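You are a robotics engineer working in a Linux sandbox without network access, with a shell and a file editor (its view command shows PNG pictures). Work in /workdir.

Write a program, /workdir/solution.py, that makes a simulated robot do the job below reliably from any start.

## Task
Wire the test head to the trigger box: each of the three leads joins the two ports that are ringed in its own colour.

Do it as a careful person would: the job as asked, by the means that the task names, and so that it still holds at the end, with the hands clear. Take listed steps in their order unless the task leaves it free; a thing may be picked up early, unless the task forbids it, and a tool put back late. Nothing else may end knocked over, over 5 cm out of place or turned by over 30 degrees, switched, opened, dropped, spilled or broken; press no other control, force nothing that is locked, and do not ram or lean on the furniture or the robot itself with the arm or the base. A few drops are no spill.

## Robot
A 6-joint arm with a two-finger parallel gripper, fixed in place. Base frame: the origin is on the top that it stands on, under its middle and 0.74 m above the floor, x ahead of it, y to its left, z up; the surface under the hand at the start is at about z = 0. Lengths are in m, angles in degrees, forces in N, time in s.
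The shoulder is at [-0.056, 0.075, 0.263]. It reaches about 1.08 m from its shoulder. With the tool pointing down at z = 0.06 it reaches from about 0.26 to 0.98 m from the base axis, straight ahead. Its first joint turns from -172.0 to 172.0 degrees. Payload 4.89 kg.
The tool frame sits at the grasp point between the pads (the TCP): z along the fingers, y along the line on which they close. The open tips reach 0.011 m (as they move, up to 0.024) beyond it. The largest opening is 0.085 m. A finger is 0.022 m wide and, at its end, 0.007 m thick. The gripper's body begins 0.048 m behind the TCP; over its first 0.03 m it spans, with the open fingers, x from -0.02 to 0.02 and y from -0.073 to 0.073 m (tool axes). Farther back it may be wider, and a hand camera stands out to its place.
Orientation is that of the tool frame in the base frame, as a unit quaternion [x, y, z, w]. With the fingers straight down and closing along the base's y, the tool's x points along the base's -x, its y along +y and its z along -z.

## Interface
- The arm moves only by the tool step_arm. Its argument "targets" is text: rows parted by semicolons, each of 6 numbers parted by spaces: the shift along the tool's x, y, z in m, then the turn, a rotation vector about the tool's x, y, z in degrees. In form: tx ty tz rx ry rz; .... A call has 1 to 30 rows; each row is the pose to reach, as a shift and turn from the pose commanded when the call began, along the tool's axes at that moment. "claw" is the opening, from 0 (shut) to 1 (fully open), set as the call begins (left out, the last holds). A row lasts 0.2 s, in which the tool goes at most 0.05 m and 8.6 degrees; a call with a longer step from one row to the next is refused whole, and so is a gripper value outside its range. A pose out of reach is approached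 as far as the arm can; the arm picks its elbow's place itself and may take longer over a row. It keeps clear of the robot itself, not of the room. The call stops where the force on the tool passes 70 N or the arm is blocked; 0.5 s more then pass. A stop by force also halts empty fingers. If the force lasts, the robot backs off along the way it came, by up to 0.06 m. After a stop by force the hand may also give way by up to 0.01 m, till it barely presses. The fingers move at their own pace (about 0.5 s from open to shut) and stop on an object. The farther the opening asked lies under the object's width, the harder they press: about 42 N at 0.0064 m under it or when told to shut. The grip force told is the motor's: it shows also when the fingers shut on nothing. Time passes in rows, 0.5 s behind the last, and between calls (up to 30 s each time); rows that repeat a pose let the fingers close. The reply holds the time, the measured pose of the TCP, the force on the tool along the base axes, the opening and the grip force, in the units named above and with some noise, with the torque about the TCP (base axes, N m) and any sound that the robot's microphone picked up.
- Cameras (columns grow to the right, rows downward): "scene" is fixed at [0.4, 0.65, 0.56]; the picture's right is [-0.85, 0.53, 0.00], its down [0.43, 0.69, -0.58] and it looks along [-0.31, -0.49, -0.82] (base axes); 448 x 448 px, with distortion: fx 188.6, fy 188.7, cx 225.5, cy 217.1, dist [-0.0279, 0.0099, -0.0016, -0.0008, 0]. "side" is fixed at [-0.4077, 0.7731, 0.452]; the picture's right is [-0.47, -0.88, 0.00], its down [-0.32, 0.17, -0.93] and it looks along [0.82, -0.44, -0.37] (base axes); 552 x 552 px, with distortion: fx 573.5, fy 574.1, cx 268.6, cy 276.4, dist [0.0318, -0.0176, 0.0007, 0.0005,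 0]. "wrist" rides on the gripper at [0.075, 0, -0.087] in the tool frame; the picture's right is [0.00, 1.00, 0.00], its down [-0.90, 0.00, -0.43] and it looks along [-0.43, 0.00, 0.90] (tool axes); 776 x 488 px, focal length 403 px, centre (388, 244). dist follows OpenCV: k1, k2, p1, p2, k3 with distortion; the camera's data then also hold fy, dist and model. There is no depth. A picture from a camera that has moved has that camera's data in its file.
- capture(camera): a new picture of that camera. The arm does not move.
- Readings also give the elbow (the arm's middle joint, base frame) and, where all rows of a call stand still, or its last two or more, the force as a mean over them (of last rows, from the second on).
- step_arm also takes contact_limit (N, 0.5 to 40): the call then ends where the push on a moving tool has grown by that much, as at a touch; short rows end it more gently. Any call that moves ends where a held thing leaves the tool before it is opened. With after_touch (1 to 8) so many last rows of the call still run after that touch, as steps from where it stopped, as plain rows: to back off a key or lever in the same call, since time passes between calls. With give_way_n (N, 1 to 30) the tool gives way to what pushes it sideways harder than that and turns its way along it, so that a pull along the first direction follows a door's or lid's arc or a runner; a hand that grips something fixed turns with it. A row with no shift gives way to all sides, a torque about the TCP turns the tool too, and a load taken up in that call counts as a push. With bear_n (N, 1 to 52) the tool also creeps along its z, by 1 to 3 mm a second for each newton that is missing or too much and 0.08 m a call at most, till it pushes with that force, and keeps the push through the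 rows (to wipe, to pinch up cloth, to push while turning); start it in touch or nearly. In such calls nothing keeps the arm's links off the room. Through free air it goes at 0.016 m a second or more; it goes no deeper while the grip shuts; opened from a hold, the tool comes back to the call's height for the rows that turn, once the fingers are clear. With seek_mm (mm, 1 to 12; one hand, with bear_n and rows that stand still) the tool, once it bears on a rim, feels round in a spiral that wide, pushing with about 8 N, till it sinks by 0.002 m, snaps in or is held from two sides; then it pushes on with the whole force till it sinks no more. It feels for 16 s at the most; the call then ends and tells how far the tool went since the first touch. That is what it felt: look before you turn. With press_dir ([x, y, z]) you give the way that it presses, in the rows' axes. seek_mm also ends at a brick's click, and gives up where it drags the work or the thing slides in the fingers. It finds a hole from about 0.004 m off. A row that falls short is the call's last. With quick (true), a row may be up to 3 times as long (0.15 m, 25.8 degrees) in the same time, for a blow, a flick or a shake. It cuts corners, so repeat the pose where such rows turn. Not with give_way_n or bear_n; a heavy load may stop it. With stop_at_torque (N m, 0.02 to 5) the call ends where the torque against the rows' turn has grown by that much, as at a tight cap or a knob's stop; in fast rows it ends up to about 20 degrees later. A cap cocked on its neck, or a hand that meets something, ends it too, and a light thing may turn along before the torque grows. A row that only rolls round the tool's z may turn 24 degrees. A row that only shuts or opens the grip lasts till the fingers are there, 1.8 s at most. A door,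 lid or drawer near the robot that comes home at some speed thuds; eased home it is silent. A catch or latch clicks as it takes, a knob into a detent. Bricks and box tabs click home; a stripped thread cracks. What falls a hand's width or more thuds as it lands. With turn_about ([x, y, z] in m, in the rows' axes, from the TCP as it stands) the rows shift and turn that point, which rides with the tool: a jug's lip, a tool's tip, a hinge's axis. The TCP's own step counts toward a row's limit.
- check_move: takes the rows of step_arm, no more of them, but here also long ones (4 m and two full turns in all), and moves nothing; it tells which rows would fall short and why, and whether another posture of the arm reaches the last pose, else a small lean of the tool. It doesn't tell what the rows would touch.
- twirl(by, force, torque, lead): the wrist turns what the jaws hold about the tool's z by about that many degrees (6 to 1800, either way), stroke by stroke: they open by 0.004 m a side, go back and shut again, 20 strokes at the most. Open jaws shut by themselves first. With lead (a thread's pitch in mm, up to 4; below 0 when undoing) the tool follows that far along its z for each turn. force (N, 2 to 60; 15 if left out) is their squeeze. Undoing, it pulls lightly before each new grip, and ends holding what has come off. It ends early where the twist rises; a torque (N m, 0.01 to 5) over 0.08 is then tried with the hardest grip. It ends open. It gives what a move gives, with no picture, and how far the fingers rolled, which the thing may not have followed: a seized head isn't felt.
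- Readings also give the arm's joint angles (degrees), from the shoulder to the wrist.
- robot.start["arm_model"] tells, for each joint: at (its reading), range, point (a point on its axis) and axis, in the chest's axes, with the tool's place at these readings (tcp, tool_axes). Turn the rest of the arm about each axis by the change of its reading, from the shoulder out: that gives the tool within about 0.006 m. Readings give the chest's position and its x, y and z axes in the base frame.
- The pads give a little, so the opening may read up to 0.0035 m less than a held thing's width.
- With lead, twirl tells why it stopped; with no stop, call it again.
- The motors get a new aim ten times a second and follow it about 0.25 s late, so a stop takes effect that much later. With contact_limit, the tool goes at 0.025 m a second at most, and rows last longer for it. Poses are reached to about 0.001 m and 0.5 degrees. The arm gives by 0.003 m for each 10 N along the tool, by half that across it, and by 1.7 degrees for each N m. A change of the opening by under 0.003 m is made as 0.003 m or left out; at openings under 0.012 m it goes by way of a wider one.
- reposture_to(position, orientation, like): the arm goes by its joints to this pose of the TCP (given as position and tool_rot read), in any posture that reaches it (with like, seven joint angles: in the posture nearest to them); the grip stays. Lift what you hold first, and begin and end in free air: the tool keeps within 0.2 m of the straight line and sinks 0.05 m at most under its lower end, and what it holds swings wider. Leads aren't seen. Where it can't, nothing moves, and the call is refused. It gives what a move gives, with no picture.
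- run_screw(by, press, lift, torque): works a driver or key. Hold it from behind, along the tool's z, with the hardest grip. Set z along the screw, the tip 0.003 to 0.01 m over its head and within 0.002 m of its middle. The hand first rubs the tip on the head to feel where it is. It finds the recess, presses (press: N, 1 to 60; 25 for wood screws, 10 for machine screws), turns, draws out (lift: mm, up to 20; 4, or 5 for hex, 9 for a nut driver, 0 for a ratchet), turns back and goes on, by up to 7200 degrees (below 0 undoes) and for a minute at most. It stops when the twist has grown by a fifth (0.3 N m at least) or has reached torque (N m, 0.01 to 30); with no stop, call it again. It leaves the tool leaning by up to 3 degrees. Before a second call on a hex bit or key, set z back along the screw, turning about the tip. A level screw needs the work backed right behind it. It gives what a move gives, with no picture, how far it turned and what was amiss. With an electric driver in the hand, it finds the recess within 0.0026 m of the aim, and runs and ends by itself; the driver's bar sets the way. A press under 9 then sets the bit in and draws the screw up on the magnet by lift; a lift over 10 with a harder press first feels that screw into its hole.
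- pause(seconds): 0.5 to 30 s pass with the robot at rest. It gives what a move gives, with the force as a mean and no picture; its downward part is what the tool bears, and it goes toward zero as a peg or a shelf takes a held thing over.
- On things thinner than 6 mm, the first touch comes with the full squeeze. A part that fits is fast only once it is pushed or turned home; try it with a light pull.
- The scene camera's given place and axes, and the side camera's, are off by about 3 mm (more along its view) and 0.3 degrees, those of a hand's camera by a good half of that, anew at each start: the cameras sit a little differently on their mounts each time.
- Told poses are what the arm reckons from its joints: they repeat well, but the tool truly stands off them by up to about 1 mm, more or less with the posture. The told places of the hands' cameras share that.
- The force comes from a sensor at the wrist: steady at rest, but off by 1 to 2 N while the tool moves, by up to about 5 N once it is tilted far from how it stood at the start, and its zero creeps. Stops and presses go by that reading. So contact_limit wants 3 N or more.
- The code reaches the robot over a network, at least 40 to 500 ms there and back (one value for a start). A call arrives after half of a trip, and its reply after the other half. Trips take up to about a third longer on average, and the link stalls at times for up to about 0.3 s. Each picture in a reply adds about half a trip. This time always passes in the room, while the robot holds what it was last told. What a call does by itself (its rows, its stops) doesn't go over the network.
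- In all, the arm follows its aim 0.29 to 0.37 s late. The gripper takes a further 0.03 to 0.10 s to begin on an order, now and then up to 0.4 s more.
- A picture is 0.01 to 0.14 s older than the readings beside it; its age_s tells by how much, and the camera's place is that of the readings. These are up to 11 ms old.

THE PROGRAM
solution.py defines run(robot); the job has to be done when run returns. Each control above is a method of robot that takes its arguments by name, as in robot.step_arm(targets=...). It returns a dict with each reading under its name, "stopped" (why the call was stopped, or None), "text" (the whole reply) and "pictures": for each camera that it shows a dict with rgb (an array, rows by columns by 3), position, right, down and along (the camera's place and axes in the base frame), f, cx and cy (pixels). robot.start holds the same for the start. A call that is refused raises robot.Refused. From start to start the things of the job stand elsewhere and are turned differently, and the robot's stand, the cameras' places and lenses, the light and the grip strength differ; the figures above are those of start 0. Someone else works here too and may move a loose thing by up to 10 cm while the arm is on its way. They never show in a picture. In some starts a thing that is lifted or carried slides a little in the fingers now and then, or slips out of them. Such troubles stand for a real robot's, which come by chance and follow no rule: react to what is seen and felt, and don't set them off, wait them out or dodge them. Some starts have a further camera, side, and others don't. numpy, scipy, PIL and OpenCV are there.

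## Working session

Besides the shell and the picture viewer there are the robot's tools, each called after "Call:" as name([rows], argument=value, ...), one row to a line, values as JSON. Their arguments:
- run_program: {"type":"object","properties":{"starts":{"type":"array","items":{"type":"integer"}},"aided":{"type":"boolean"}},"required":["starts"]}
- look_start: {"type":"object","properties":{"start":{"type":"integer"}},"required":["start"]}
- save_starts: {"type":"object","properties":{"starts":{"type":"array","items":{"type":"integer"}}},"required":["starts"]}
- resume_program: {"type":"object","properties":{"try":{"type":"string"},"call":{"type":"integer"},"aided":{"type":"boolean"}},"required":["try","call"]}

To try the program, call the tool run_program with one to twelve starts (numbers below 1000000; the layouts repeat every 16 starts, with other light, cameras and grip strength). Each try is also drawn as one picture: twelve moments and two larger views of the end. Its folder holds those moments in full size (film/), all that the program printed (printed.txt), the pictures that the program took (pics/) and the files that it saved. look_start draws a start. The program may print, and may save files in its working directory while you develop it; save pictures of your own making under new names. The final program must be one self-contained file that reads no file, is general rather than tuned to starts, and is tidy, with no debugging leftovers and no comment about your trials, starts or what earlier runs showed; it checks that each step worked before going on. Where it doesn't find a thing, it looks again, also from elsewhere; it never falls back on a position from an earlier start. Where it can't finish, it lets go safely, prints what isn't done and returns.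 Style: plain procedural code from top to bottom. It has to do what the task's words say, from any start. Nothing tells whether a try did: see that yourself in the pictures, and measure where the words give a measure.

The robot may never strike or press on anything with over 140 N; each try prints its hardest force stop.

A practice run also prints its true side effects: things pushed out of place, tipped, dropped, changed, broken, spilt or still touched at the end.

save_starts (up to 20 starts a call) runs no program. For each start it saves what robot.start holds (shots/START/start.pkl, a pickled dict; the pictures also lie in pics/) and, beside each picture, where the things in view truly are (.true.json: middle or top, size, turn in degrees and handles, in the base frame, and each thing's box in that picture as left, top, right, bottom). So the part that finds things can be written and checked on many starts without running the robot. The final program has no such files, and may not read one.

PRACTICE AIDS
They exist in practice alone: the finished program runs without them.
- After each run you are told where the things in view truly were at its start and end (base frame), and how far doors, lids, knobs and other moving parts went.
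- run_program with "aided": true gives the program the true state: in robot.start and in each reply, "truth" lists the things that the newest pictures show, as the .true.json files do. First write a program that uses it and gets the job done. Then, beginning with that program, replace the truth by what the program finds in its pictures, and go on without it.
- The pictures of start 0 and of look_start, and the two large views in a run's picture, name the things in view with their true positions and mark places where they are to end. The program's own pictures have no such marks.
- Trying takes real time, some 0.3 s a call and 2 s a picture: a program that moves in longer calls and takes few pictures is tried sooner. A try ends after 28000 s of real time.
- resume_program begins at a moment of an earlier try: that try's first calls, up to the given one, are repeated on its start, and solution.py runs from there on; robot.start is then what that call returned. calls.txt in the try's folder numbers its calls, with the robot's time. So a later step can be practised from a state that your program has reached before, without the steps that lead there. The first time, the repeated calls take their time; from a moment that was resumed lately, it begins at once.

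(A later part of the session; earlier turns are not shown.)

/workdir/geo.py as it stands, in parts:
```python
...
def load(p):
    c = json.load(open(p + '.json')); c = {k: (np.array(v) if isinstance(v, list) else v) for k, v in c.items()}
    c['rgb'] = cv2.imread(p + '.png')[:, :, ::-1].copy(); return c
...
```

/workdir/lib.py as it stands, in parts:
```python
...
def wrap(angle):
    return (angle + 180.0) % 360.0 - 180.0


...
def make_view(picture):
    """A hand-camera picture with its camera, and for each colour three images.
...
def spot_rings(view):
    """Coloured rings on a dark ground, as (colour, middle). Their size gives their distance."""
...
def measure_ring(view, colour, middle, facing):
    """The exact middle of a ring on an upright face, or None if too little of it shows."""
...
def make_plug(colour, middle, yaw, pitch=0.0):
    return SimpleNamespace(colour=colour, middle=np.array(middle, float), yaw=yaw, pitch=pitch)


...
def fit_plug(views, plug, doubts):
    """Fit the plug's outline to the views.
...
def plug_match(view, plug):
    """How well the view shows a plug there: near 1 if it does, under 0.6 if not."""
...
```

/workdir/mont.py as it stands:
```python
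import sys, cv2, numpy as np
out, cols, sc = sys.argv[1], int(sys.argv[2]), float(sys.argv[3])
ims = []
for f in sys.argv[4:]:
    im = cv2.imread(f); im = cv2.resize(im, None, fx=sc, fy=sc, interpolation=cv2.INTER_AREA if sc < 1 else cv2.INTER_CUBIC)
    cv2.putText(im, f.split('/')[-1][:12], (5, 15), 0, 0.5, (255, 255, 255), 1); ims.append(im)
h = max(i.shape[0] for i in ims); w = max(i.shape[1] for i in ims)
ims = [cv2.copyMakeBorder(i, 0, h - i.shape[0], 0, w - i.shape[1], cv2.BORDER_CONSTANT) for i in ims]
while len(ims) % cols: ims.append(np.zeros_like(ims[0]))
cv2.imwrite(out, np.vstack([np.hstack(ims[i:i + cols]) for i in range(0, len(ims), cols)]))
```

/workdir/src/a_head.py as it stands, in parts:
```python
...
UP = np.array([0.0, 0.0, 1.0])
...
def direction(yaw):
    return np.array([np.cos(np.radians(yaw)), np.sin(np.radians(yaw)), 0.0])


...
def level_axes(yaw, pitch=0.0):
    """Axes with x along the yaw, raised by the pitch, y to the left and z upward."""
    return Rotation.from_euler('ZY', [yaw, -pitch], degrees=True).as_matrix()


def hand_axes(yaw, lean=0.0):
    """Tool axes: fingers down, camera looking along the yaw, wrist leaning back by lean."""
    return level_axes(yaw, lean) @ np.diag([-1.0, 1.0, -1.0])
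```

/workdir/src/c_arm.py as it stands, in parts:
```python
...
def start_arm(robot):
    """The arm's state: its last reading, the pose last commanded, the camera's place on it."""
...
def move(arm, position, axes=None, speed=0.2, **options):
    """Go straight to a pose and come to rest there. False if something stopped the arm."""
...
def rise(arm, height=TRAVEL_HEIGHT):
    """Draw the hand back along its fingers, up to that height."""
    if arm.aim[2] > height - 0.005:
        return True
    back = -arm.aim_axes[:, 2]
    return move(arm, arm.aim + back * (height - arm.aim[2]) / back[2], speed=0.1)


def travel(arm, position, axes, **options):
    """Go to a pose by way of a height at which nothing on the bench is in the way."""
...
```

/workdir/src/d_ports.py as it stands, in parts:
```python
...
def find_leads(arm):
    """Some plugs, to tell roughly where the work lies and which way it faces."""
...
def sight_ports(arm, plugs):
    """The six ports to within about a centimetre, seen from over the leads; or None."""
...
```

Call:
run_program(starts=[0,4,14,8,23,29])

```text
start 0: the program ran to its end; ended at 23 s after 16 calls; force stops 0; side effects: none; picture: runs/006_start0/film.png
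truly, at the start (base frame, m): red lead middle [0.172, 0.489, 0.003]; red plug middle [0.302, 0.702, 0.008], turned -86.0 degrees; red plug middle [0.328, 0.293, 0.008], turned -89.0 degrees; green lead middle [0.168, 0.471, 0.006]; green plug middle [0.243, 0.656, 0.008], turned -74.0 degrees; green plug middle [0.323, 0.35, 0.008], turned -75.0 degrees; yellow lead middle [0.224, 0.544, 0.003]; yellow plug middle [0.338, 0.634, 0.008], turned -103.0 degrees; yellow plug middle [0.288, 0.418, 0.008], turned -103.0 degrees; lens plate middle [0.228, 0.155, 0.009], turned -90.0 degrees; cracked filter middle [0.153, 0.155, 0.009], turned -90.0 degrees
truly, at the end (base frame, m): red lead middle [0.172, 0.489, 0.003]; red plug middle [0.302, 0.702, 0.008], turned -86.0 degrees; red plug middle [0.328, 0.293, 0.008], turned -89.0 degrees; green lead middle [0.168, 0.471, 0.006]; green plug middle [0.243, 0.656, 0.008], turned -74.0 degrees; green plug middle [0.323, 0.35, 0.008], turned -75.0 degrees; yellow lead middle [0.224, 0.544, 0.003]; yellow plug middle [0.338, 0.634, 0.008], turned -103.0 degrees; yellow plug middle [0.288, 0.418, 0.008], turned -103.0 degrees; grating plate middle [0.303, 0.155, 0.009], turned -90.0 degrees; lens plate middle [0.228, 0.155, 0.009], turned -90.0 degrees; cracked filter middle [0.153, 0.155, 0.009], turned -90.0 degrees; rod thumb nut middle [0.303, 0.045, 0.008], turned 90.0 degrees; projector leaflet middle [0.467, 0.015, 0.133], turned -90.0 degrees; rod thumb nut middle [0.303, -0.015, 0.008], turned 90.0 degrees
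7 plugs 0.0
sighted 8.8 -1.2135777809216497
True
green 0 [0.3981 0.6965 0.0524] -0.05 [ 1.4248  1.3937 -1.492 ]
red 0 [0.3983 0.6164 0.0521] -0.05 [ 3.6942  2.7522 -4.0151]
yellow 0 [0.3979 0.5366 0.0525] -0.05 [ 0.0473 -0.1276 -0.6073]
green 1 [0.3983 0.4266 0.0522] -0.08 [-2.505  -0.6568  1.5209]
yellow 1 [0.3985 0.3716 0.0521] -0.08 [-2.7056 -0.381   1.212 ]
red 1 [0.3982 0.3166 0.0522] -0.08 [-6.3898  0.7895  5.4523]

start 4: the program ran to its end; ended at 29 s after 17 calls; force stops 0; side effects: none; picture: runs/006_start4/film.png
truly, at the start (base frame, m): red lead middle [0.198, 0.525, 0.005]; red plug middle [0.364, 0.712, 0.008], turned -96.0 degrees; red plug middle [0.324, 0.31, 0.008], turned -94.0 degrees; green lead middle [0.172, 0.407, 0.003]; green plug middle [0.32, 0.537, 0.008], turned -102.0 degrees; green plug middle [0.257, 0.228, 0.008], turned -101.0 degrees; yellow lead middle [0.256, 0.338, 0.003]; yellow plug middle [0.274, 0.48, 0.008], turned -58.0 degrees; yellow plug middle [0.392, 0.292, 0.008], turned -58.0 degrees; projector leaflet middle [0.517, 0.015, 0.133], turned -90.0 degrees; grating plate middle [0.353, 0.155, 0.009], turned -90.0 degrees; rod thumb nut middle [0.353, 0.045, 0.008], turned 90.0 degrees; rod thumb nut middle [0.353, -0.015, 0.008], turned 90.0 degrees; lens plate middle [0.278, 0.155, 0.009], turned -90.0 degrees
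truly, at the end (base frame, m): red lead middle [0.198, 0.525, 0.005]; red plug middle [0.364, 0.712, 0.008], turned -96.0 degrees; red plug middle [0.324, 0.31, 0.008], turned -94.0 degrees; green lead middle [0.172, 0.407, 0.003]; green plug middle [0.32, 0.537, 0.008], turned -102.0 degrees; green plug middle [0.257, 0.228, 0.008], turned -101.0 degrees; yellow lead middle [0.256, 0.338, 0.003]; yellow plug middle [0.274, 0.48, 0.008], turned -58.0 degrees; yellow plug middle [0.392, 0.292, 0.008], turned -58.0 degrees
5 plugs 15.6
sighted 19.2 -1.6260109737437505
False
green 0 [0.4703 0.7379 0.0138] -1.63 [0. 0. 0.]
red 0 [0.46   0.6342 0.0328] -1.63 [0. 0. 0.]
yellow 0 [0.4665 0.5582 0.0201] -1.63 [0. 0. 0.]
green 1 [0.4606 0.4354 0.031 ] -1.63 [0. 0. 0.]
yellow 1 [0.4604 0.3773 0.0316] -1.63 [0. 0. 0.]
red 1 [0.4542 0.3179 0.0425] -1.63 [0. 0. 0.]

start 14: the program ran to its end; ended at 33 s after 18 calls; force stops 0; side effects: none; picture: runs/006_start14/film.png
truly, at the start (base frame, m): red lead middle [0.689, -0.19, 0.004]; red plug middle [0.878, -0.28, 0.008], turned 170.0 degrees; red plug middle [0.498, -0.371, 0.008], turned -173.0 degrees; green lead middle [0.638, -0.169, 0.004]; green plug middle [0.769, -0.301, 0.008], turned 167.0 degrees; green plug middle [0.463, -0.272, 0.008], turned 171.0 degrees; yellow lead middle [0.714, -0.237, 0.003]; yellow plug middle [0.825, -0.329, 0.008], turned 180.0 degrees; yellow plug middle [0.603, -0.326, 0.008], turned -180.0 degrees
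truly, at the end (base frame, m): red lead middle [0.689, -0.19, 0.004]; red plug middle [0.878, -0.28, 0.008], turned 170.0 degrees; red plug middle [0.498, -0.371, 0.008], turned -173.0 degrees; green lead middle [0.638, -0.169, 0.004]; green plug middle [0.769, -0.301, 0.008], turned 167.0 degrees; green plug middle [0.463, -0.272, 0.008], turned 171.0 degrees; yellow lead middle [0.714, -0.237, 0.003]; yellow plug middle [0.825, -0.329, 0.008], turned 180.0 degrees; yellow plug middle [0.603, -0.326, 0.008], turned -180.0 degrees; grating plate middle [0.355, -0.353, 0.009], turned 180.0 degrees; lens plate middle [0.355, -0.278, 0.009], turned 180.0 degrees; cracked filter middle [0.355, -0.203, 0.009], turned 180.0 degrees; rod thumb nut middle [0.245, -0.353, 0.008], turned 0.0 degrees; projector leaflet middle [0.215, -0.517, 0.133], turned 180.0 degrees
5 plugs 5.0
sighted 12.2 -88.82777640915941
True
green 0 [ 0.8963 -0.4488  0.0518] -90.03 [-0.2213 -0.0329 -0.2723]
red 0 [ 0.8162 -0.4488  0.0517] -90.03 [-1.1161  3.7729  3.4234]
yellow 0 [ 0.7362 -0.4487  0.0518] -90.03 [-0.4028  0.7971  0.608 ]
green 1 [ 0.6261 -0.4493  0.0517] -90.24 [-2.0706 -3.041  -3.2467]
yellow 1 [ 0.5712 -0.449   0.0518] -90.24 [-2.858  -3.0133 -3.2302]
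red 1 [ 0.5161 -0.4488  0.0518] -90.24 [-5.4246 -6.3003 -5.9249]

start 8: the program ran to its end; ended at 26 s after 18 calls; force stops 0; side effects: none; picture: runs/006_start8/film.png
truly, at the start (base frame, m): red lead middle [0.458, -0.214, 0.003]; red plug middle [0.691, -0.307, 0.008], turned -167.0 degrees; red plug middle [0.292, -0.402, 0.008], turned -167.0 degrees; green lead middle [0.513, -0.272, 0.003]; green plug middle [0.659, -0.406, 0.008], turned 174.0 degrees; green plug middle [0.344, -0.375, 0.008], turned 174.0 degrees; yellow lead middle [0.514, -0.3, 0.003]; yellow plug middle [0.624, -0.392, 0.008], turned 179.0 degrees; yellow plug middle [0.402, -0.389, 0.008], turned 179.0 degrees
truly, at the end (base frame, m): red lead middle [0.458, -0.214, 0.003]; red plug middle [0.691, -0.307, 0.008], turned -167.0 degrees; red plug middle [0.292, -0.402, 0.008], turned -167.0 degrees; green lead middle [0.513, -0.272, 0.003]; green plug middle [0.659, -0.406, 0.008], turned 174.0 degrees; green plug middle [0.344, -0.375, 0.008], turned 174.0 degrees; yellow lead middle [0.514, -0.3, 0.003]; yellow plug middle [0.624, -0.392, 0.008], turned 179.0 degrees; yellow plug middle [0.402, -0.389, 0.008], turned 179.0 degrees; grating plate middle [0.155, -0.353, 0.009], turned 180.0 degrees; lens plate middle [0.155, -0.278, 0.009], turned 180.0 degrees; cracked filter middle [0.155, -0.203, 0.009], turned 180.0 degrees; projector leaflet middle [0.015, -0.517, 0.133], turned 180.0 degrees
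4 plugs 0.0
sighted 6.8 -89.6080141744013
True
green 0 [ 0.6951 -0.4471  0.0527] -90.13 [ 2.0747 -2.1278 -4.9887]
red 0 [ 0.6151 -0.4472  0.0524] -90.13 [ 0.5437 -1.3892 -3.548 ]
yellow 0 [ 0.535  -0.4467  0.0525] -90.13 [-0.4981  3.1724  2.7548]
green 1 [ 0.4251 -0.4473  0.0524] -90.07 [-2.4028 -4.086  -6.2206]
yellow 1 [ 0.3699 -0.4471  0.0524] -90.07 [-2.3861 -2.4168 -3.5352]
red 1 [ 0.3151 -0.4471  0.0524] -90.07 [-3.8538 -3.5704 -4.2363]

start 23: the program ran to its end; ended at 31 s after 21 calls; force stops 0; side effects: none; picture: runs/006_start23/film.png
truly, at the start (base frame, m): red lead middle [0.221, 0.452, 0.003]; red plug middle [0.369, 0.658, 0.008], turned -91.0 degrees; red plug middle [0.363, 0.248, 0.008], turned -93.0 degrees; green lead middle [0.217, 0.437, 0.007]; green plug middle [0.294, 0.612, 0.008], turned -81.0 degrees; green plug middle [0.373, 0.304, 0.008], turned -80.0 degrees; yellow lead middle [0.231, 0.467, 0.005]; yellow plug middle [0.355, 0.538, 0.008], turned -111.0 degrees; yellow plug middle [0.275, 0.33, 0.008], turned -112.0 degrees; grating plate middle [0.353, 0.105, 0.009], turned -90.0 degrees; projector leaflet middle [0.517, -0.035, 0.133], turned -90.0 degrees; lens plate middle [0.278, 0.105, 0.009], turned -90.0 degrees; rod thumb nut middle [0.353, -0.005, 0.008], turned 90.0 degrees; cracked filter middle [0.203, 0.105, 0.009], turned -90.0 degrees
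truly, at the end (base frame, m): red lead middle [0.221, 0.452, 0.003]; red plug middle [0.369, 0.658, 0.008], turned -91.0 degrees; red plug middle [0.363, 0.248, 0.008], turned -93.0 degrees; green lead middle [0.217, 0.437, 0.007]; green plug middle [0.294, 0.612, 0.008], turned -81.0 degrees; green plug middle [0.373, 0.304, 0.008], turned -80.0 degrees; yellow lead middle [0.231, 0.467, 0.005]; yellow plug middle [0.355, 0.538, 0.008], turned -111.0 degrees; yellow plug middle [0.275, 0.33, 0.008], turned -112.0 degrees; grating plate middle [0.353, 0.105, 0.009], turned -90.0 degrees; lens plate middle [0.278, 0.105, 0.009], turned -90.0 degrees; cracked filter middle [0.203, 0.105, 0.009], turned -90.0 degrees; rod thumb nut middle [0.353, -0.005, 0.008], turned 90.0 degrees; projector leaflet middle [0.517, -0.035, 0.133], turned -90.0 degrees; rod thumb nut middle [0.353, -0.065, 0.008], turned 90.0 degrees
5 plugs 4.4
sighted 11.6 0.5528468857715493
True
green 0 [0.4472 0.6439 0.0532] -0.09 [-3.0222 -1.1065  0.4922]
red 0 [0.4469 0.5632 0.0534] -0.09 [-0.6523  0.6783 -1.7365]
yellow 0 [0.4469 0.4837 0.0536] -0.09 [-2.1985 -0.1717 -0.5983]
green 1 [0.4471 0.3736 0.0533] 0.01 [-3.2826  0.4714  0.9072]
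yellow 1 [0.4469 0.3188 0.0533] 0.01 [ 2.5991 -2.8488 -5.3863]
red 1 [0.4471 0.2638 0.0531] 0.01 [ 1.0038 -2.7177 -3.6725]

start 29: the program ran to its end; ended at 26 s after 18 calls; force stops 0; side effects: none; picture: runs/006_start29/film.png
truly, at the start (base frame, m): red lead middle [0.215, 0.547, 0.003]; red plug middle [0.405, 0.71, 0.008], turned -104.0 degrees; red plug middle [0.304, 0.313, 0.008], turned -104.0 degrees; green lead middle [0.246, 0.414, 0.005]; green plug middle [0.377, 0.576, 0.008], turned -89.0 degrees; green plug middle [0.38, 0.26, 0.008], turned -89.0 degrees; yellow lead middle [0.244, 0.442, 0.003]; yellow plug middle [0.275, 0.582, 0.008], turned -63.0 degrees; yellow plug middle [0.375, 0.384, 0.008], turned -63.0 degrees
truly, at the end (base frame, m): red lead middle [0.215, 0.547, 0.003]; red plug middle [0.405, 0.71, 0.008], turned -104.0 degrees; red plug middle [0.304, 0.313, 0.008], turned -104.0 degrees; green lead middle [0.246, 0.414, 0.005]; green plug middle [0.377, 0.576, 0.008], turned -89.0 degrees; green plug middle [0.38, 0.26, 0.008], turned -89.0 degrees; yellow lead middle [0.244, 0.442, 0.003]; yellow plug middle [0.275, 0.582, 0.008], turned -63.0 degrees; yellow plug middle [0.375, 0.384, 0.008], turned -63.0 degrees; grating plate middle [0.353, 0.155, 0.009], turned -90.0 degrees; lens plate middle [0.278, 0.155, 0.009], turned -90.0 degrees; cracked filter middle [0.203, 0.155, 0.009], turned -90.0 degrees; rod thumb nut middle [0.353, 0.045, 0.008], turned 90.0 degrees; projector leaflet middle [0.517, 0.015, 0.133], turned -90.0 degrees; rod thumb nut middle [0.353, -0.015, 0.008], turned 90.0 degrees
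3 plugs 0.0
sighted 8.0 0.7515357306707214
True
green 0 [0.4478 0.6946 0.0518] -0.0 [-3.2424 -1.0744  1.5929]
red 0 [0.4479 0.6142 0.0515] -0.0 [-0.5118 -0.1425 -0.4187]
yellow 0 [0.4478 0.5344 0.0518] -0.0 [-0.3437 -0.3681 -0.3502]
green 1 [0.4479 0.4244 0.0516] -0.07 [ 1.1754 -1.5985 -1.5592]
yellow 1 [0.4482 0.3692 0.0514] -0.07 [-1.5351  0.1436  1.3902]
red 1 [0.4478 0.3144 0.0516] -0.07 [ 4.3113 -5.5093 -4.3449]
```

```bash
cd /workdir; ls runs/006_start4/pics | grep wrist.png | tr '\n' ' '; cat >> geo.py <<'EOF'
import glob
def wrist(run):
    return [load(f[:-4]) for f in sorted(glob.glob(f'runs/{run}/pics/*_wrist.png'))]
EOF
python3 -c "
from lib import *
from geo import wrist
np.set_printoptions(precision=4,suppress=True,linewidth=200)
for run,i in (('006_start4',2),('006_start0',1),('006_start8',1)):
  v=make_view(wrist(run)[i])
  for c,p in spot_rings(v):
    print(run,c,p,measure_ring(v,c,p,-90 if '8' in run else 0))
"; cd runs/006_start4/pics; python3 ../../../mont.py /workdir/v/a.png 2 1 $(ls *wrist.png | sed -n 3,4p)
```

```text
000_wrist.png 003_wrist.png 006_wrist.png 009_wrist.png 011_wrist.png 015_wrist.png 017_wrist.png 019_wrist.png 006_start0 red [0.402  0.6192 0.0481] [0.4009 0.6186 0.0486]
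006_start0 red [0.3918 0.3173 0.0577] [0.3988 0.3153 0.0494]
006_start0 green [0.3995 0.6979 0.0509] None
006_start0 green [0.3958 0.4259 0.0537] [0.3992 0.4263 0.0495]
006_start0 yellow [0.398  0.5365 0.0519] [0.3997 0.5373 0.0494]
006_start0 yellow [0.3958 0.3712 0.0533] [0.3989 0.3708 0.0495]
006_start8 red [ 0.3113 -0.4507  0.0481] None
006_start8 red [ 0.6156 -0.4486  0.0489] None
006_start8 green [ 0.4227 -0.4513  0.0462] None
006_start8 green [ 0.6972 -0.4492  0.0478] None
006_start8 yellow [ 0.3675 -0.4495  0.0488] [ 0.3673 -0.4497  0.0482]
006_start8 yellow [ 0.5345 -0.4435  0.0553] None
```

View /workdir/v/a.png

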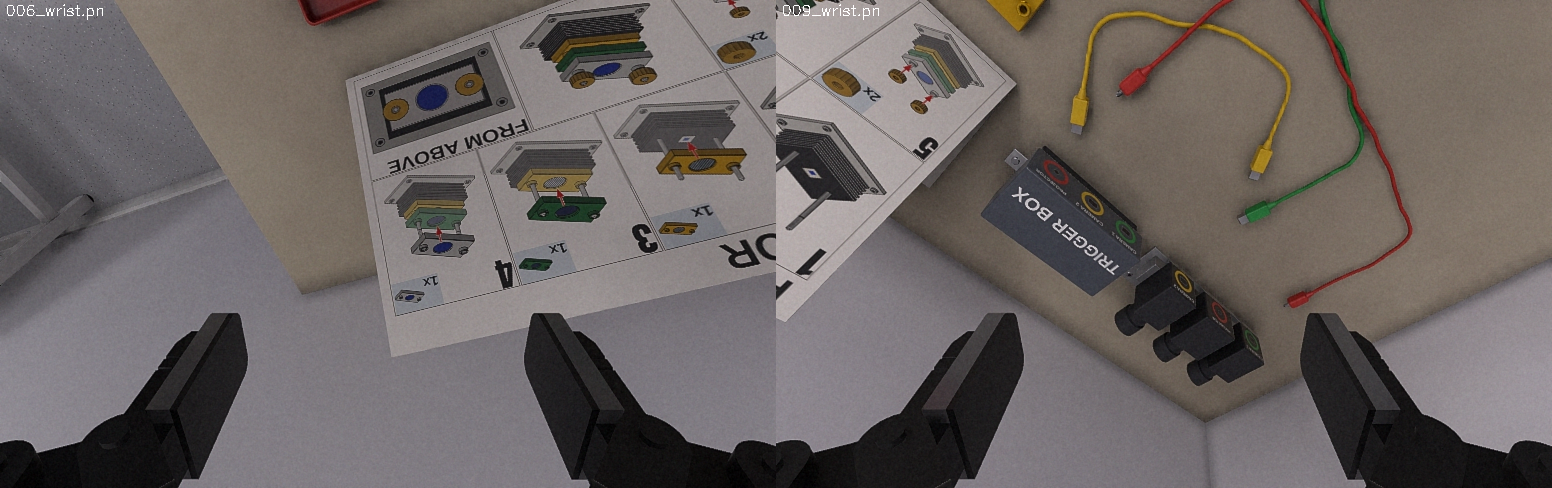

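```bash
cd /workdir; cd runs/006_start4/pics; python3 ../../../mont.py /workdir/v/a.png 2 1 011_wrist.png 015_wrist.png; cd /workdir
cat > src/dev_cal.py <<'EOF'
def run(robot):
    import pickle
    np.set_printoptions(precision=4, suppress=True)
    arm = start_arm(robot)
    plugs = find_leads(arm)
    ports = sight_ports(arm, plugs)
    port = ports[2]
    facing = round(port.facing / 90) * 90
    log = []
    def shot(tag):
        r = robot.capture(camera='wrist'); log.append((tag, r['pictures']['wrist'], r['truth'], arm.reply))
    rise(arm)
    for d in ([-0.05, 0, 0.05], [-0.05, 0, 0.13], [-0.10, 0.0, 0.13], [-0.02, 0, 0.1], [-0.12, 0.0, 0.22], [-0.05, 0.012, 0.05]):
        move(arm, port.middle + level_axes(facing) @ d, hand_axes(facing)); shot('ring')
    for plug in plugs[:3]:
        travel(arm, plug.middle * [1, 1, 0] + 0.05 * direction(plug.yaw) + 0.13 * UP, hand_axes(plug.yaw), claw=0.34); shot('A')
        travel(arm, plug.middle * [1, 1, 0] - 0.003 * direction(plug.yaw) + 0.043 * UP, hand_axes(plug.yaw)); shot('C')
    rise(arm)
    pickle.dump((log, port.colour, port.middle, facing, [vars(p) for p in plugs[:3]]), open('log.pkl', 'wb'))
EOF
cat src/a_head.py src/b_see.py src/c_arm.py src/d_ports.py src/dev_cal.py > solution.py
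```

```text
(no output)
```

View /workdir/v/a.png

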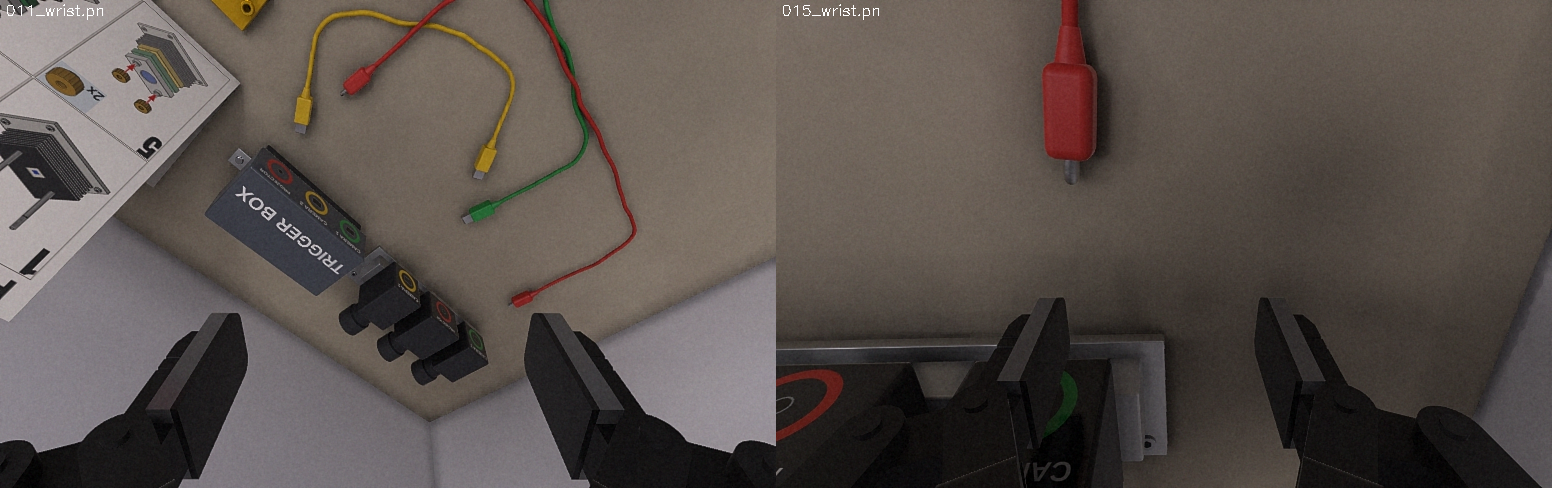

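Call:
run_program(starts=[0,8,7,22], aided=true)

```text
start 0: the program ran to its end; ended at 43 s after 33 calls; force stops 0; side effects: none; picture: runs/007_start0/film.png
truly, at the start (base frame, m): red lead middle [0.172, 0.489, 0.003]; red plug middle [0.302, 0.702, 0.008], turned -86.0 degrees; red plug middle [0.328, 0.293, 0.008], turned -89.0 degrees; green lead middle [0.168, 0.471, 0.006]; green plug middle [0.243, 0.656, 0.008], turned -74.0 degrees; green plug middle [0.323, 0.35, 0.008], turned -75.0 degrees; yellow lead middle [0.224, 0.544, 0.003]; yellow plug middle [0.338, 0.634, 0.008], turned -103.0 degrees; yellow plug middle [0.288, 0.418, 0.008], turned -103.0 degrees; lens plate middle [0.228, 0.155, 0.009], turned -90.0 degrees; cracked filter middle [0.153, 0.155, 0.009], turned -90.0 degrees
truly, at the end (base frame, m): red lead middle [0.172, 0.489, 0.003]; red plug middle [0.302, 0.702, 0.008], turned -86.0 degrees; red plug middle [0.328, 0.293, 0.008], turned -89.0 degrees; green lead middle [0.168, 0.471, 0.006]; green plug middle [0.243, 0.656, 0.008], turned -74.0 degrees; green plug middle [0.323, 0.35, 0.008], turned -75.0 degrees; yellow lead middle [0.224, 0.544, 0.003]; yellow plug middle [0.338, 0.634, 0.008], turned -103.0 degrees; yellow plug middle [0.288, 0.418, 0.008], turned -103.0 degrees; grating plate middle [0.303, 0.155, 0.009], turned -90.0 degrees; lens plate middle [0.228, 0.155, 0.009], turned -90.0 degrees; cracked filter middle [0.153, 0.155, 0.009], turned -90.0 degrees; rod thumb nut middle [0.303, 0.045, 0.008], turned 90.0 degrees; projector leaflet middle [0.467, 0.015, 0.133], turned -90.0 degrees; rod thumb nut middle [0.303, -0.015, 0.008], turned 90.0 degrees

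start 8: the program ran to its end; ended at 46 s after 33 calls; force stops 0; side effects: none; picture: runs/007_start8/film.png
truly, at the start (base frame, m): red lead middle [0.458, -0.214, 0.003]; red plug middle [0.691, -0.307, 0.008], turned -167.0 degrees; red plug middle [0.292, -0.402, 0.008], turned -167.0 degrees; green lead middle [0.513, -0.272, 0.003]; green plug middle [0.659, -0.406, 0.008], turned 174.0 degrees; green plug middle [0.344, -0.375, 0.008], turned 174.0 degrees; yellow lead middle [0.514, -0.3, 0.003]; yellow plug middle [0.624, -0.392, 0.008], turned 179.0 degrees; yellow plug middle [0.402, -0.389, 0.008], turned 179.0 degrees
truly, at the end (base frame, m): red lead middle [0.458, -0.214, 0.003]; red plug middle [0.691, -0.307, 0.008], turned -167.0 degrees; red plug middle [0.292, -0.402, 0.008], turned -167.0 degrees; green lead middle [0.513, -0.272, 0.003]; green plug middle [0.659, -0.406, 0.008], turned 174.0 degrees; green plug middle [0.344, -0.375, 0.008], turned 174.0 degrees; yellow lead middle [0.514, -0.3, 0.003]; yellow plug middle [0.624, -0.392, 0.008], turned 179.0 degrees; yellow plug middle [0.402, -0.389, 0.008], turned 179.0 degrees

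start 7: the program ran to its end; ended at 48 s after 33 calls; force stops 0; side effects: none; picture: runs/007_start7/film.png
truly, at the start (base frame, m): red lead middle [0.221, 0.452, 0.003]; red plug middle [0.369, 0.658, 0.008], turned -91.0 degrees; red plug middle [0.363, 0.248, 0.008], turned -93.0 degrees; green lead middle [0.217, 0.437, 0.007]; green plug middle [0.294, 0.612, 0.008], turned -81.0 degrees; green plug middle [0.373, 0.304, 0.008], turned -80.0 degrees; yellow lead middle [0.231, 0.467, 0.005]; yellow plug middle [0.355, 0.538, 0.008], turned -111.0 degrees; yellow plug middle [0.275, 0.33, 0.008], turned -112.0 degrees; lens plate middle [0.278, 0.105, 0.009], turned -90.0 degrees; cracked filter middle [0.203, 0.105, 0.009], turned -90.0 degrees
truly, at the end (base frame, m): red lead middle [0.221, 0.452, 0.003]; red plug middle [0.369, 0.658, 0.008], turned -91.0 degrees; red plug middle [0.363, 0.248, 0.008], turned -93.0 degrees; green lead middle [0.217, 0.437, 0.007]; green plug middle [0.294, 0.612, 0.008], turned -81.0 degrees; green plug middle [0.373, 0.304, 0.008], turned -80.0 degrees; yellow lead middle [0.231, 0.467, 0.005]; yellow plug middle [0.355, 0.538, 0.008], turned -111.0 degrees; yellow plug middle [0.275, 0.33, 0.008], turned -112.0 degrees; grating plate middle [0.353, 0.105, 0.009], turned -90.0 degrees; lens plate middle [0.278, 0.105, 0.009], turned -90.0 degrees; cracked filter middle [0.203, 0.105, 0.009], turned -90.0 degrees; rod thumb nut middle [0.353, -0.005, 0.008], turned 90.0 degrees; projector leaflet middle [0.517, -0.035, 0.133], turned -90.0 degrees; rod thumb nut middle [0.353, -0.065, 0.008], turned 90.0 degrees

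start 22: the program ran to its end; ended at 49 s after 33 calls; force stops 0; side effects: none; picture: runs/007_start22/film.png
truly, at the start (base frame, m): red lead middle [0.671, -0.183, 0.003]; red plug middle [0.888, -0.308, 0.008], turned -175.0 degrees; red plug middle [0.48, -0.345, 0.008], turned -175.0 degrees; green lead middle [0.694, -0.27, 0.003]; green plug middle [0.856, -0.384, 0.008], turned -178.0 degrees; green plug middle [0.54, -0.394, 0.008], turned -178.0 degrees; yellow lead middle [0.686, -0.274, 0.003]; yellow plug middle [0.798, -0.363, 0.008], turned -179.0 degrees; yellow plug middle [0.576, -0.365, 0.008], turned -179.0 degrees; cracked filter middle [0.355, -0.203, 0.009], turned 180.0 degrees; lens plate middle [0.355, -0.278, 0.009], turned 180.0 degrees; grating plate middle [0.355, -0.353, 0.009], turned 180.0 degrees
truly, at the end (base frame, m): red lead middle [0.671, -0.183, 0.003]; red plug middle [0.888, -0.308, 0.008], turned -175.0 degrees; red plug middle [0.48, -0.345, 0.008], turned -175.0 degrees; green lead middle [0.694, -0.27, 0.003]; green plug middle [0.856, -0.384, 0.008], turned -178.0 degrees; green plug middle [0.54, -0.394, 0.008], turned -178.0 degrees; yellow lead middle [0.686, -0.274, 0.003]; yellow plug middle [0.798, -0.363, 0.008], turned -179.0 degrees; yellow plug middle [0.576, -0.365, 0.008], turned -179.0 degrees; grating plate middle [0.355, -0.353, 0.009], turned 180.0 degrees; lens plate middle [0.355, -0.278, 0.009], turned 180.0 degrees; cracked filter middle [0.355, -0.203, 0.009], turned 180.0 degrees; rod thumb nut middle [0.245, -0.353, 0.008], turned 0.0 degrees; projector leaflet middle [0.215, -0.517, 0.133], turned 180.0 degrees; rod thumb nut middle [0.185, -0.353, 0.008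], turned 0.0 degrees
```

```bash
cd /workdir; cat runs/006_start4/calls.txt | tr '\n' ';'; for n in 003 006 009 011; do cut -c1-150 runs/006_start4/pics/${n}_wrist.json; echo; done
cat > t_cal.py <<'EOF'
import pickle, lib
from lib import *
np.set_printoptions(precision=2,suppress=True,linewidth=200)
for s in (0,8,7,22):
    log,col,mid,facing,plugs=pickle.load(open(f'runs/007_start{s}/log.pkl','rb'))
    print('start',s)
    for tag,pic,truth,rep in log:
        if tag!='ring': continue
        v=make_view(pic); g=[p for c,p in spot_rings(v) if c==col and np.linalg.norm(p-mid)<0.03]
        m=measure_ring(v,col,(g+[mid])[0],facing)
        print('  ring',None if m is None else (m@level_axes(facing)*1000, (m-v.eye)@level_axes(facing)*1000))
    L=[l for l in log if l[0]!='ring']
    for i,p in enumerate(plugs):
        A,C=make_view(L[2*i][1]),make_view(L[2*i+1][1])
        t=[t for t in L[2*i][2] if t['name']==p['colour']+' plug' and np.linalg.norm(t['centre']-p['middle'])<0.02]
        if not t: continue
        t=t[0]; ty=t['yaw']+90; tm=np.array(t['centre'])+direction(ty)*(0.001 if p['colour']=='red' else -0.0005); tm[2]=0.0075
        q=make_plug(p['colour'],p['middle'],p['yaw'])
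        q=fit_plug([A],q,(0.005,0.005,0.0001,10,0.1))
        for name,vs in (('A',[A]),('C',[C]),('AC',[A,C])):
            r=fit_plug(vs,q,(0.005,0.005,0.005,5,5 if name=='AC' else 0.02))
            print('  ',p['colour'],name,(r.middle-tm)@level_axes(ty)*1000,'yaw %.1f pitch %.1f'%(wrap(r.yaw-ty),r.pitch),'tilt',t['tilt'],'match %.2f'%plug_match(vs[-1],r))
EOF
python3 t_cal.py
```

```text
1 2.9 s step_arm;2 4.7 s step_arm;3 4.8 s capture;4 9.0 s step_arm;5 9.0 s capture;6 15.6 s step_arm;7 15.6 s capture;8 19.2 s step_arm;9 19.3 s capture;10 22.9 s step_arm;11 24.5 s step_arm;12 24.6 s capture;13 25.7 s step_arm;14 25.8 s capture;15 26.9 s step_arm;16 27.0 s capture;17 28.7 s step_arm;{"position": [0.3369, 0.0963, 0.47], "right": [-0.2708, 0.9626, -0.0007], "down": [0.7819, 0.2203, 0.5832], "along": [0.5616, 0.1573, -0.8124], "f": 4

{"position": [0.3302, -0.116, 0.4698], "right": [0.326, 0.9454, 0.0029], "down": [0.7665, -0.2661, 0.5846], "along": [0.5534, -0.1884, -0.8113], "f": 

{"position": [0.2226, 0.2534, 0.47], "right": [-0.7369, 0.676, -0.0051], "down": [0.5473, 0.6011, 0.5824], "along": [0.3966, 0.4264, -0.813], "f": 403

{"position": [0.2229, 0.2533, 0.4699], "right": [-0.7368, 0.6761, -0.0042], "down": [0.5475, 0.6003, 0.583], "along": [0.3967, 0.4273, -0.8125], "f": 

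start 0
  ring (array([398.11, 536.56,  52.37]), array([ 124.51,   -1.04, -136.23]))
  ring (array([398.22, 536.52,  51.77]), array([ 124.92,   -0.68, -216.73]))
  ring (array([398.39, 536.26,  51.8 ]), array([ 174.59,   -1.34, -217.  ]))
  ring (array([398.06, 536.45,  52.31]), array([  94.66,   -0.55, -186.89]))
  ring (array([399.36, 536.18,  50.22]), array([ 195.76,   -0.82, -308.58]))
  ring (array([398.11, 536.81,  52.31]), array([ 123.81,  -12.49, -136.19]))
   red A [-0.64  1.35 -1.27] yaw -0.2 pitch 0.0 tilt 90 match 1.00
   red C [0.5  1.21 0.43] yaw -0.4 pitch 0.0 tilt 90 match 0.99
   red AC [-1.04  1.27  2.95] yaw -0.4 pitch -3.9 tilt 90 match 0.98
   yellow A [-1.21  2.73 -1.41] yaw 0.4 pitch 0.0 tilt 90 match 0.99
   yellow C [-0.36  2.24  1.11] yaw -0.3 pitch 0.0 tilt 90 match 0.98
   yellow AC [-1.64  2.39  3.09] yaw -0.1 pitch -2.8 tilt 90 match 0.97
   red A [ 0.04  1.44 -2.5 ] yaw -0.4 pitch -0.0 tilt 90 match 1.00
   red C [0.14 1.25 0.9 ] yaw -0.4 pitch -0.0 tilt 90 match 0.99
   red AC [-0.61  1.31  2.15] yaw -0.4 pitch -2.6 tilt 90 match 0.98
start 8
  ring (array([446.97, 535.05,  52.6 ]), array([ 125.87,    0.15, -137.6 ]))
  ring (array([447.2 , 534.81,  51.67]), array([ 127.2 ,   -0.29, -218.33]))
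  ring (array([447.8 , 534.89,  51.74]), array([ 176.9 ,   -0.31, -217.76]))
  ring (array([447.26, 535.05,  52.1 ]), array([  96.66,   -0.55, -188.1 ]))
  ring None
  ring (array([446.92, 534.96,  52.44]), array([ 126.12,  -12.24, -137.56]))
   green A [-1.8  -0.41 -0.6 ] yaw 1.0 pitch 0.0 tilt 90 match 1.00
   green C [-0.97 -0.33  0.84] yaw 0.8 pitch 0.0 tilt 90 match 0.99
   green AC [-2.19 -0.36  2.77] yaw 0.8 pitch -3.3 tilt 90 match 0.98
   green A [-1.65  0.05 -0.11] yaw 0.6 pitch 0.0 tilt 90 match 1.00
   green C [-1.02  0.5   0.91] yaw 0.8 pitch 0.0 tilt 90 match 0.99
   green AC [-1.78  0.36  2.07] yaw 0.7 pitch -2.3 tilt 90 match 0.98
   yellow A [-1.47 -0.5  -2.65] yaw 1.3 pitch 0.0 tilt 90 match 0.98
   yellow C [-0.28 -0.41 -0.4 ] yaw 0.5 pitch 0.0 tilt 90 match 0.96
   yellow AC [-2.01 -0.42  2.42] yaw 0.7 pitch -4.6 tilt 90 match 0.95
start 7
  ring (array([450.59, 486.93,  49.06]), array([ 123.99,   -2.47, -138.64]))
  ring (array([450.4 , 487.39,  48.69]), array([ 124.2 ,   -1.91, -219.21]))
  ring (array([450.69, 487.48,  48.45]), array([ 174.19,   -2.32, -218.75]))
  ring (array([450.46, 487.35,  49.19]), array([  93.66,   -2.35, -188.61]))
  ring (array([451.71, 487.76,  46.44]), array([ 194.91,   -1.94, -311.56]))
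  ring (array([450.61, 486.96,  48.8 ]), array([ 123.91,  -14.44, -138.5 ]))
   red A [ 1.38  2.26 -2.81] yaw 0.6 pitch 0.0 tilt 90 match 1.00
   red C [ 2.09  1.36 -2.01] yaw 0.5 pitch 0.0 tilt 90 match 0.99
   red AC [ 1.2   1.64 -0.53] yaw 0.5 pitch -3.4 tilt 90 match 0.98
   yellow A [ 1.72  3.24 -4.58] yaw 0.8 pitch 0.0 tilt 90 match 1.00
   yellow C [ 1.86  2.48 -1.57] yaw 0.2 pitch 0.0 tilt 90 match 0.98
   yellow AC [ 1.28  2.69 -0.71] yaw 0.3 pitch -1.6 tilt 90 match 0.97
   red A [ 2.09  2.46 -4.08] yaw -0.1 pitch -0.0 tilt 90 match 1.00
   red C [ 2.09  2.09 -1.9 ] yaw -0.1 pitch -0.0 tilt 90 match 0.99
   red AC [ 1.61  2.24 -1.06] yaw -0.1 pitch -2.6 tilt 90 match 0.99
start 22
  ring (array([447.8 , 735.8 ,  49.33]), array([ 124.2 ,   -0.6 , -136.07]))
  ring (array([447.53, 735.73,  49.23]), array([ 123.93,   -0.57, -216.57]))
  ring (array([447.74, 735.61,  48.93]), array([ 174.24,   -0.69, -217.47]))
  ring (array([447.59, 736.08,  49.66]), array([  93.99,   -0.12, -186.14]))
  ring (array([447.93, 735.59,  47.43]), array([ 194.63,   -1.11, -308.17]))
  ring (array([447.74, 735.84,  49.38]), array([ 123.74,  -12.86, -136.12]))
   red A [-0.51  1.32 -5.38] yaw -0.0 pitch -0.0 tilt 90 match 1.00
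   red C [ 0.89  0.88 -3.19] yaw 0.2 pitch -0.0 tilt 90 match 0.99
   red AC [-1.16  0.97  0.01] yaw 0.2 pitch -3.8 tilt 90 match 0.97
   red A [-0.35  1.53 -5.24] yaw 0.2 pitch 0.0 tilt 90 match 1.00
   red C [ 0.61  1.15 -3.04] yaw 0.2 pitch 0.0 tilt 90 match 0.99
   red AC [-0.74  1.15 -1.04] yaw 0.3 pitch -2.5 tilt 90 match 0.98
   yellow A [-0.06  1.05 -5.67] yaw -0.3 pitch 0.0 tilt 90 match 1.00
   yellow C [ 0.7   0.66 -2.76] yaw -0.5 pitch 0.0 tilt 90 match 0.99
   yellow AC [-0.8   0.73 -0.36] yaw -0.3 pitch -3.2 tilt 90 match 0.98
```

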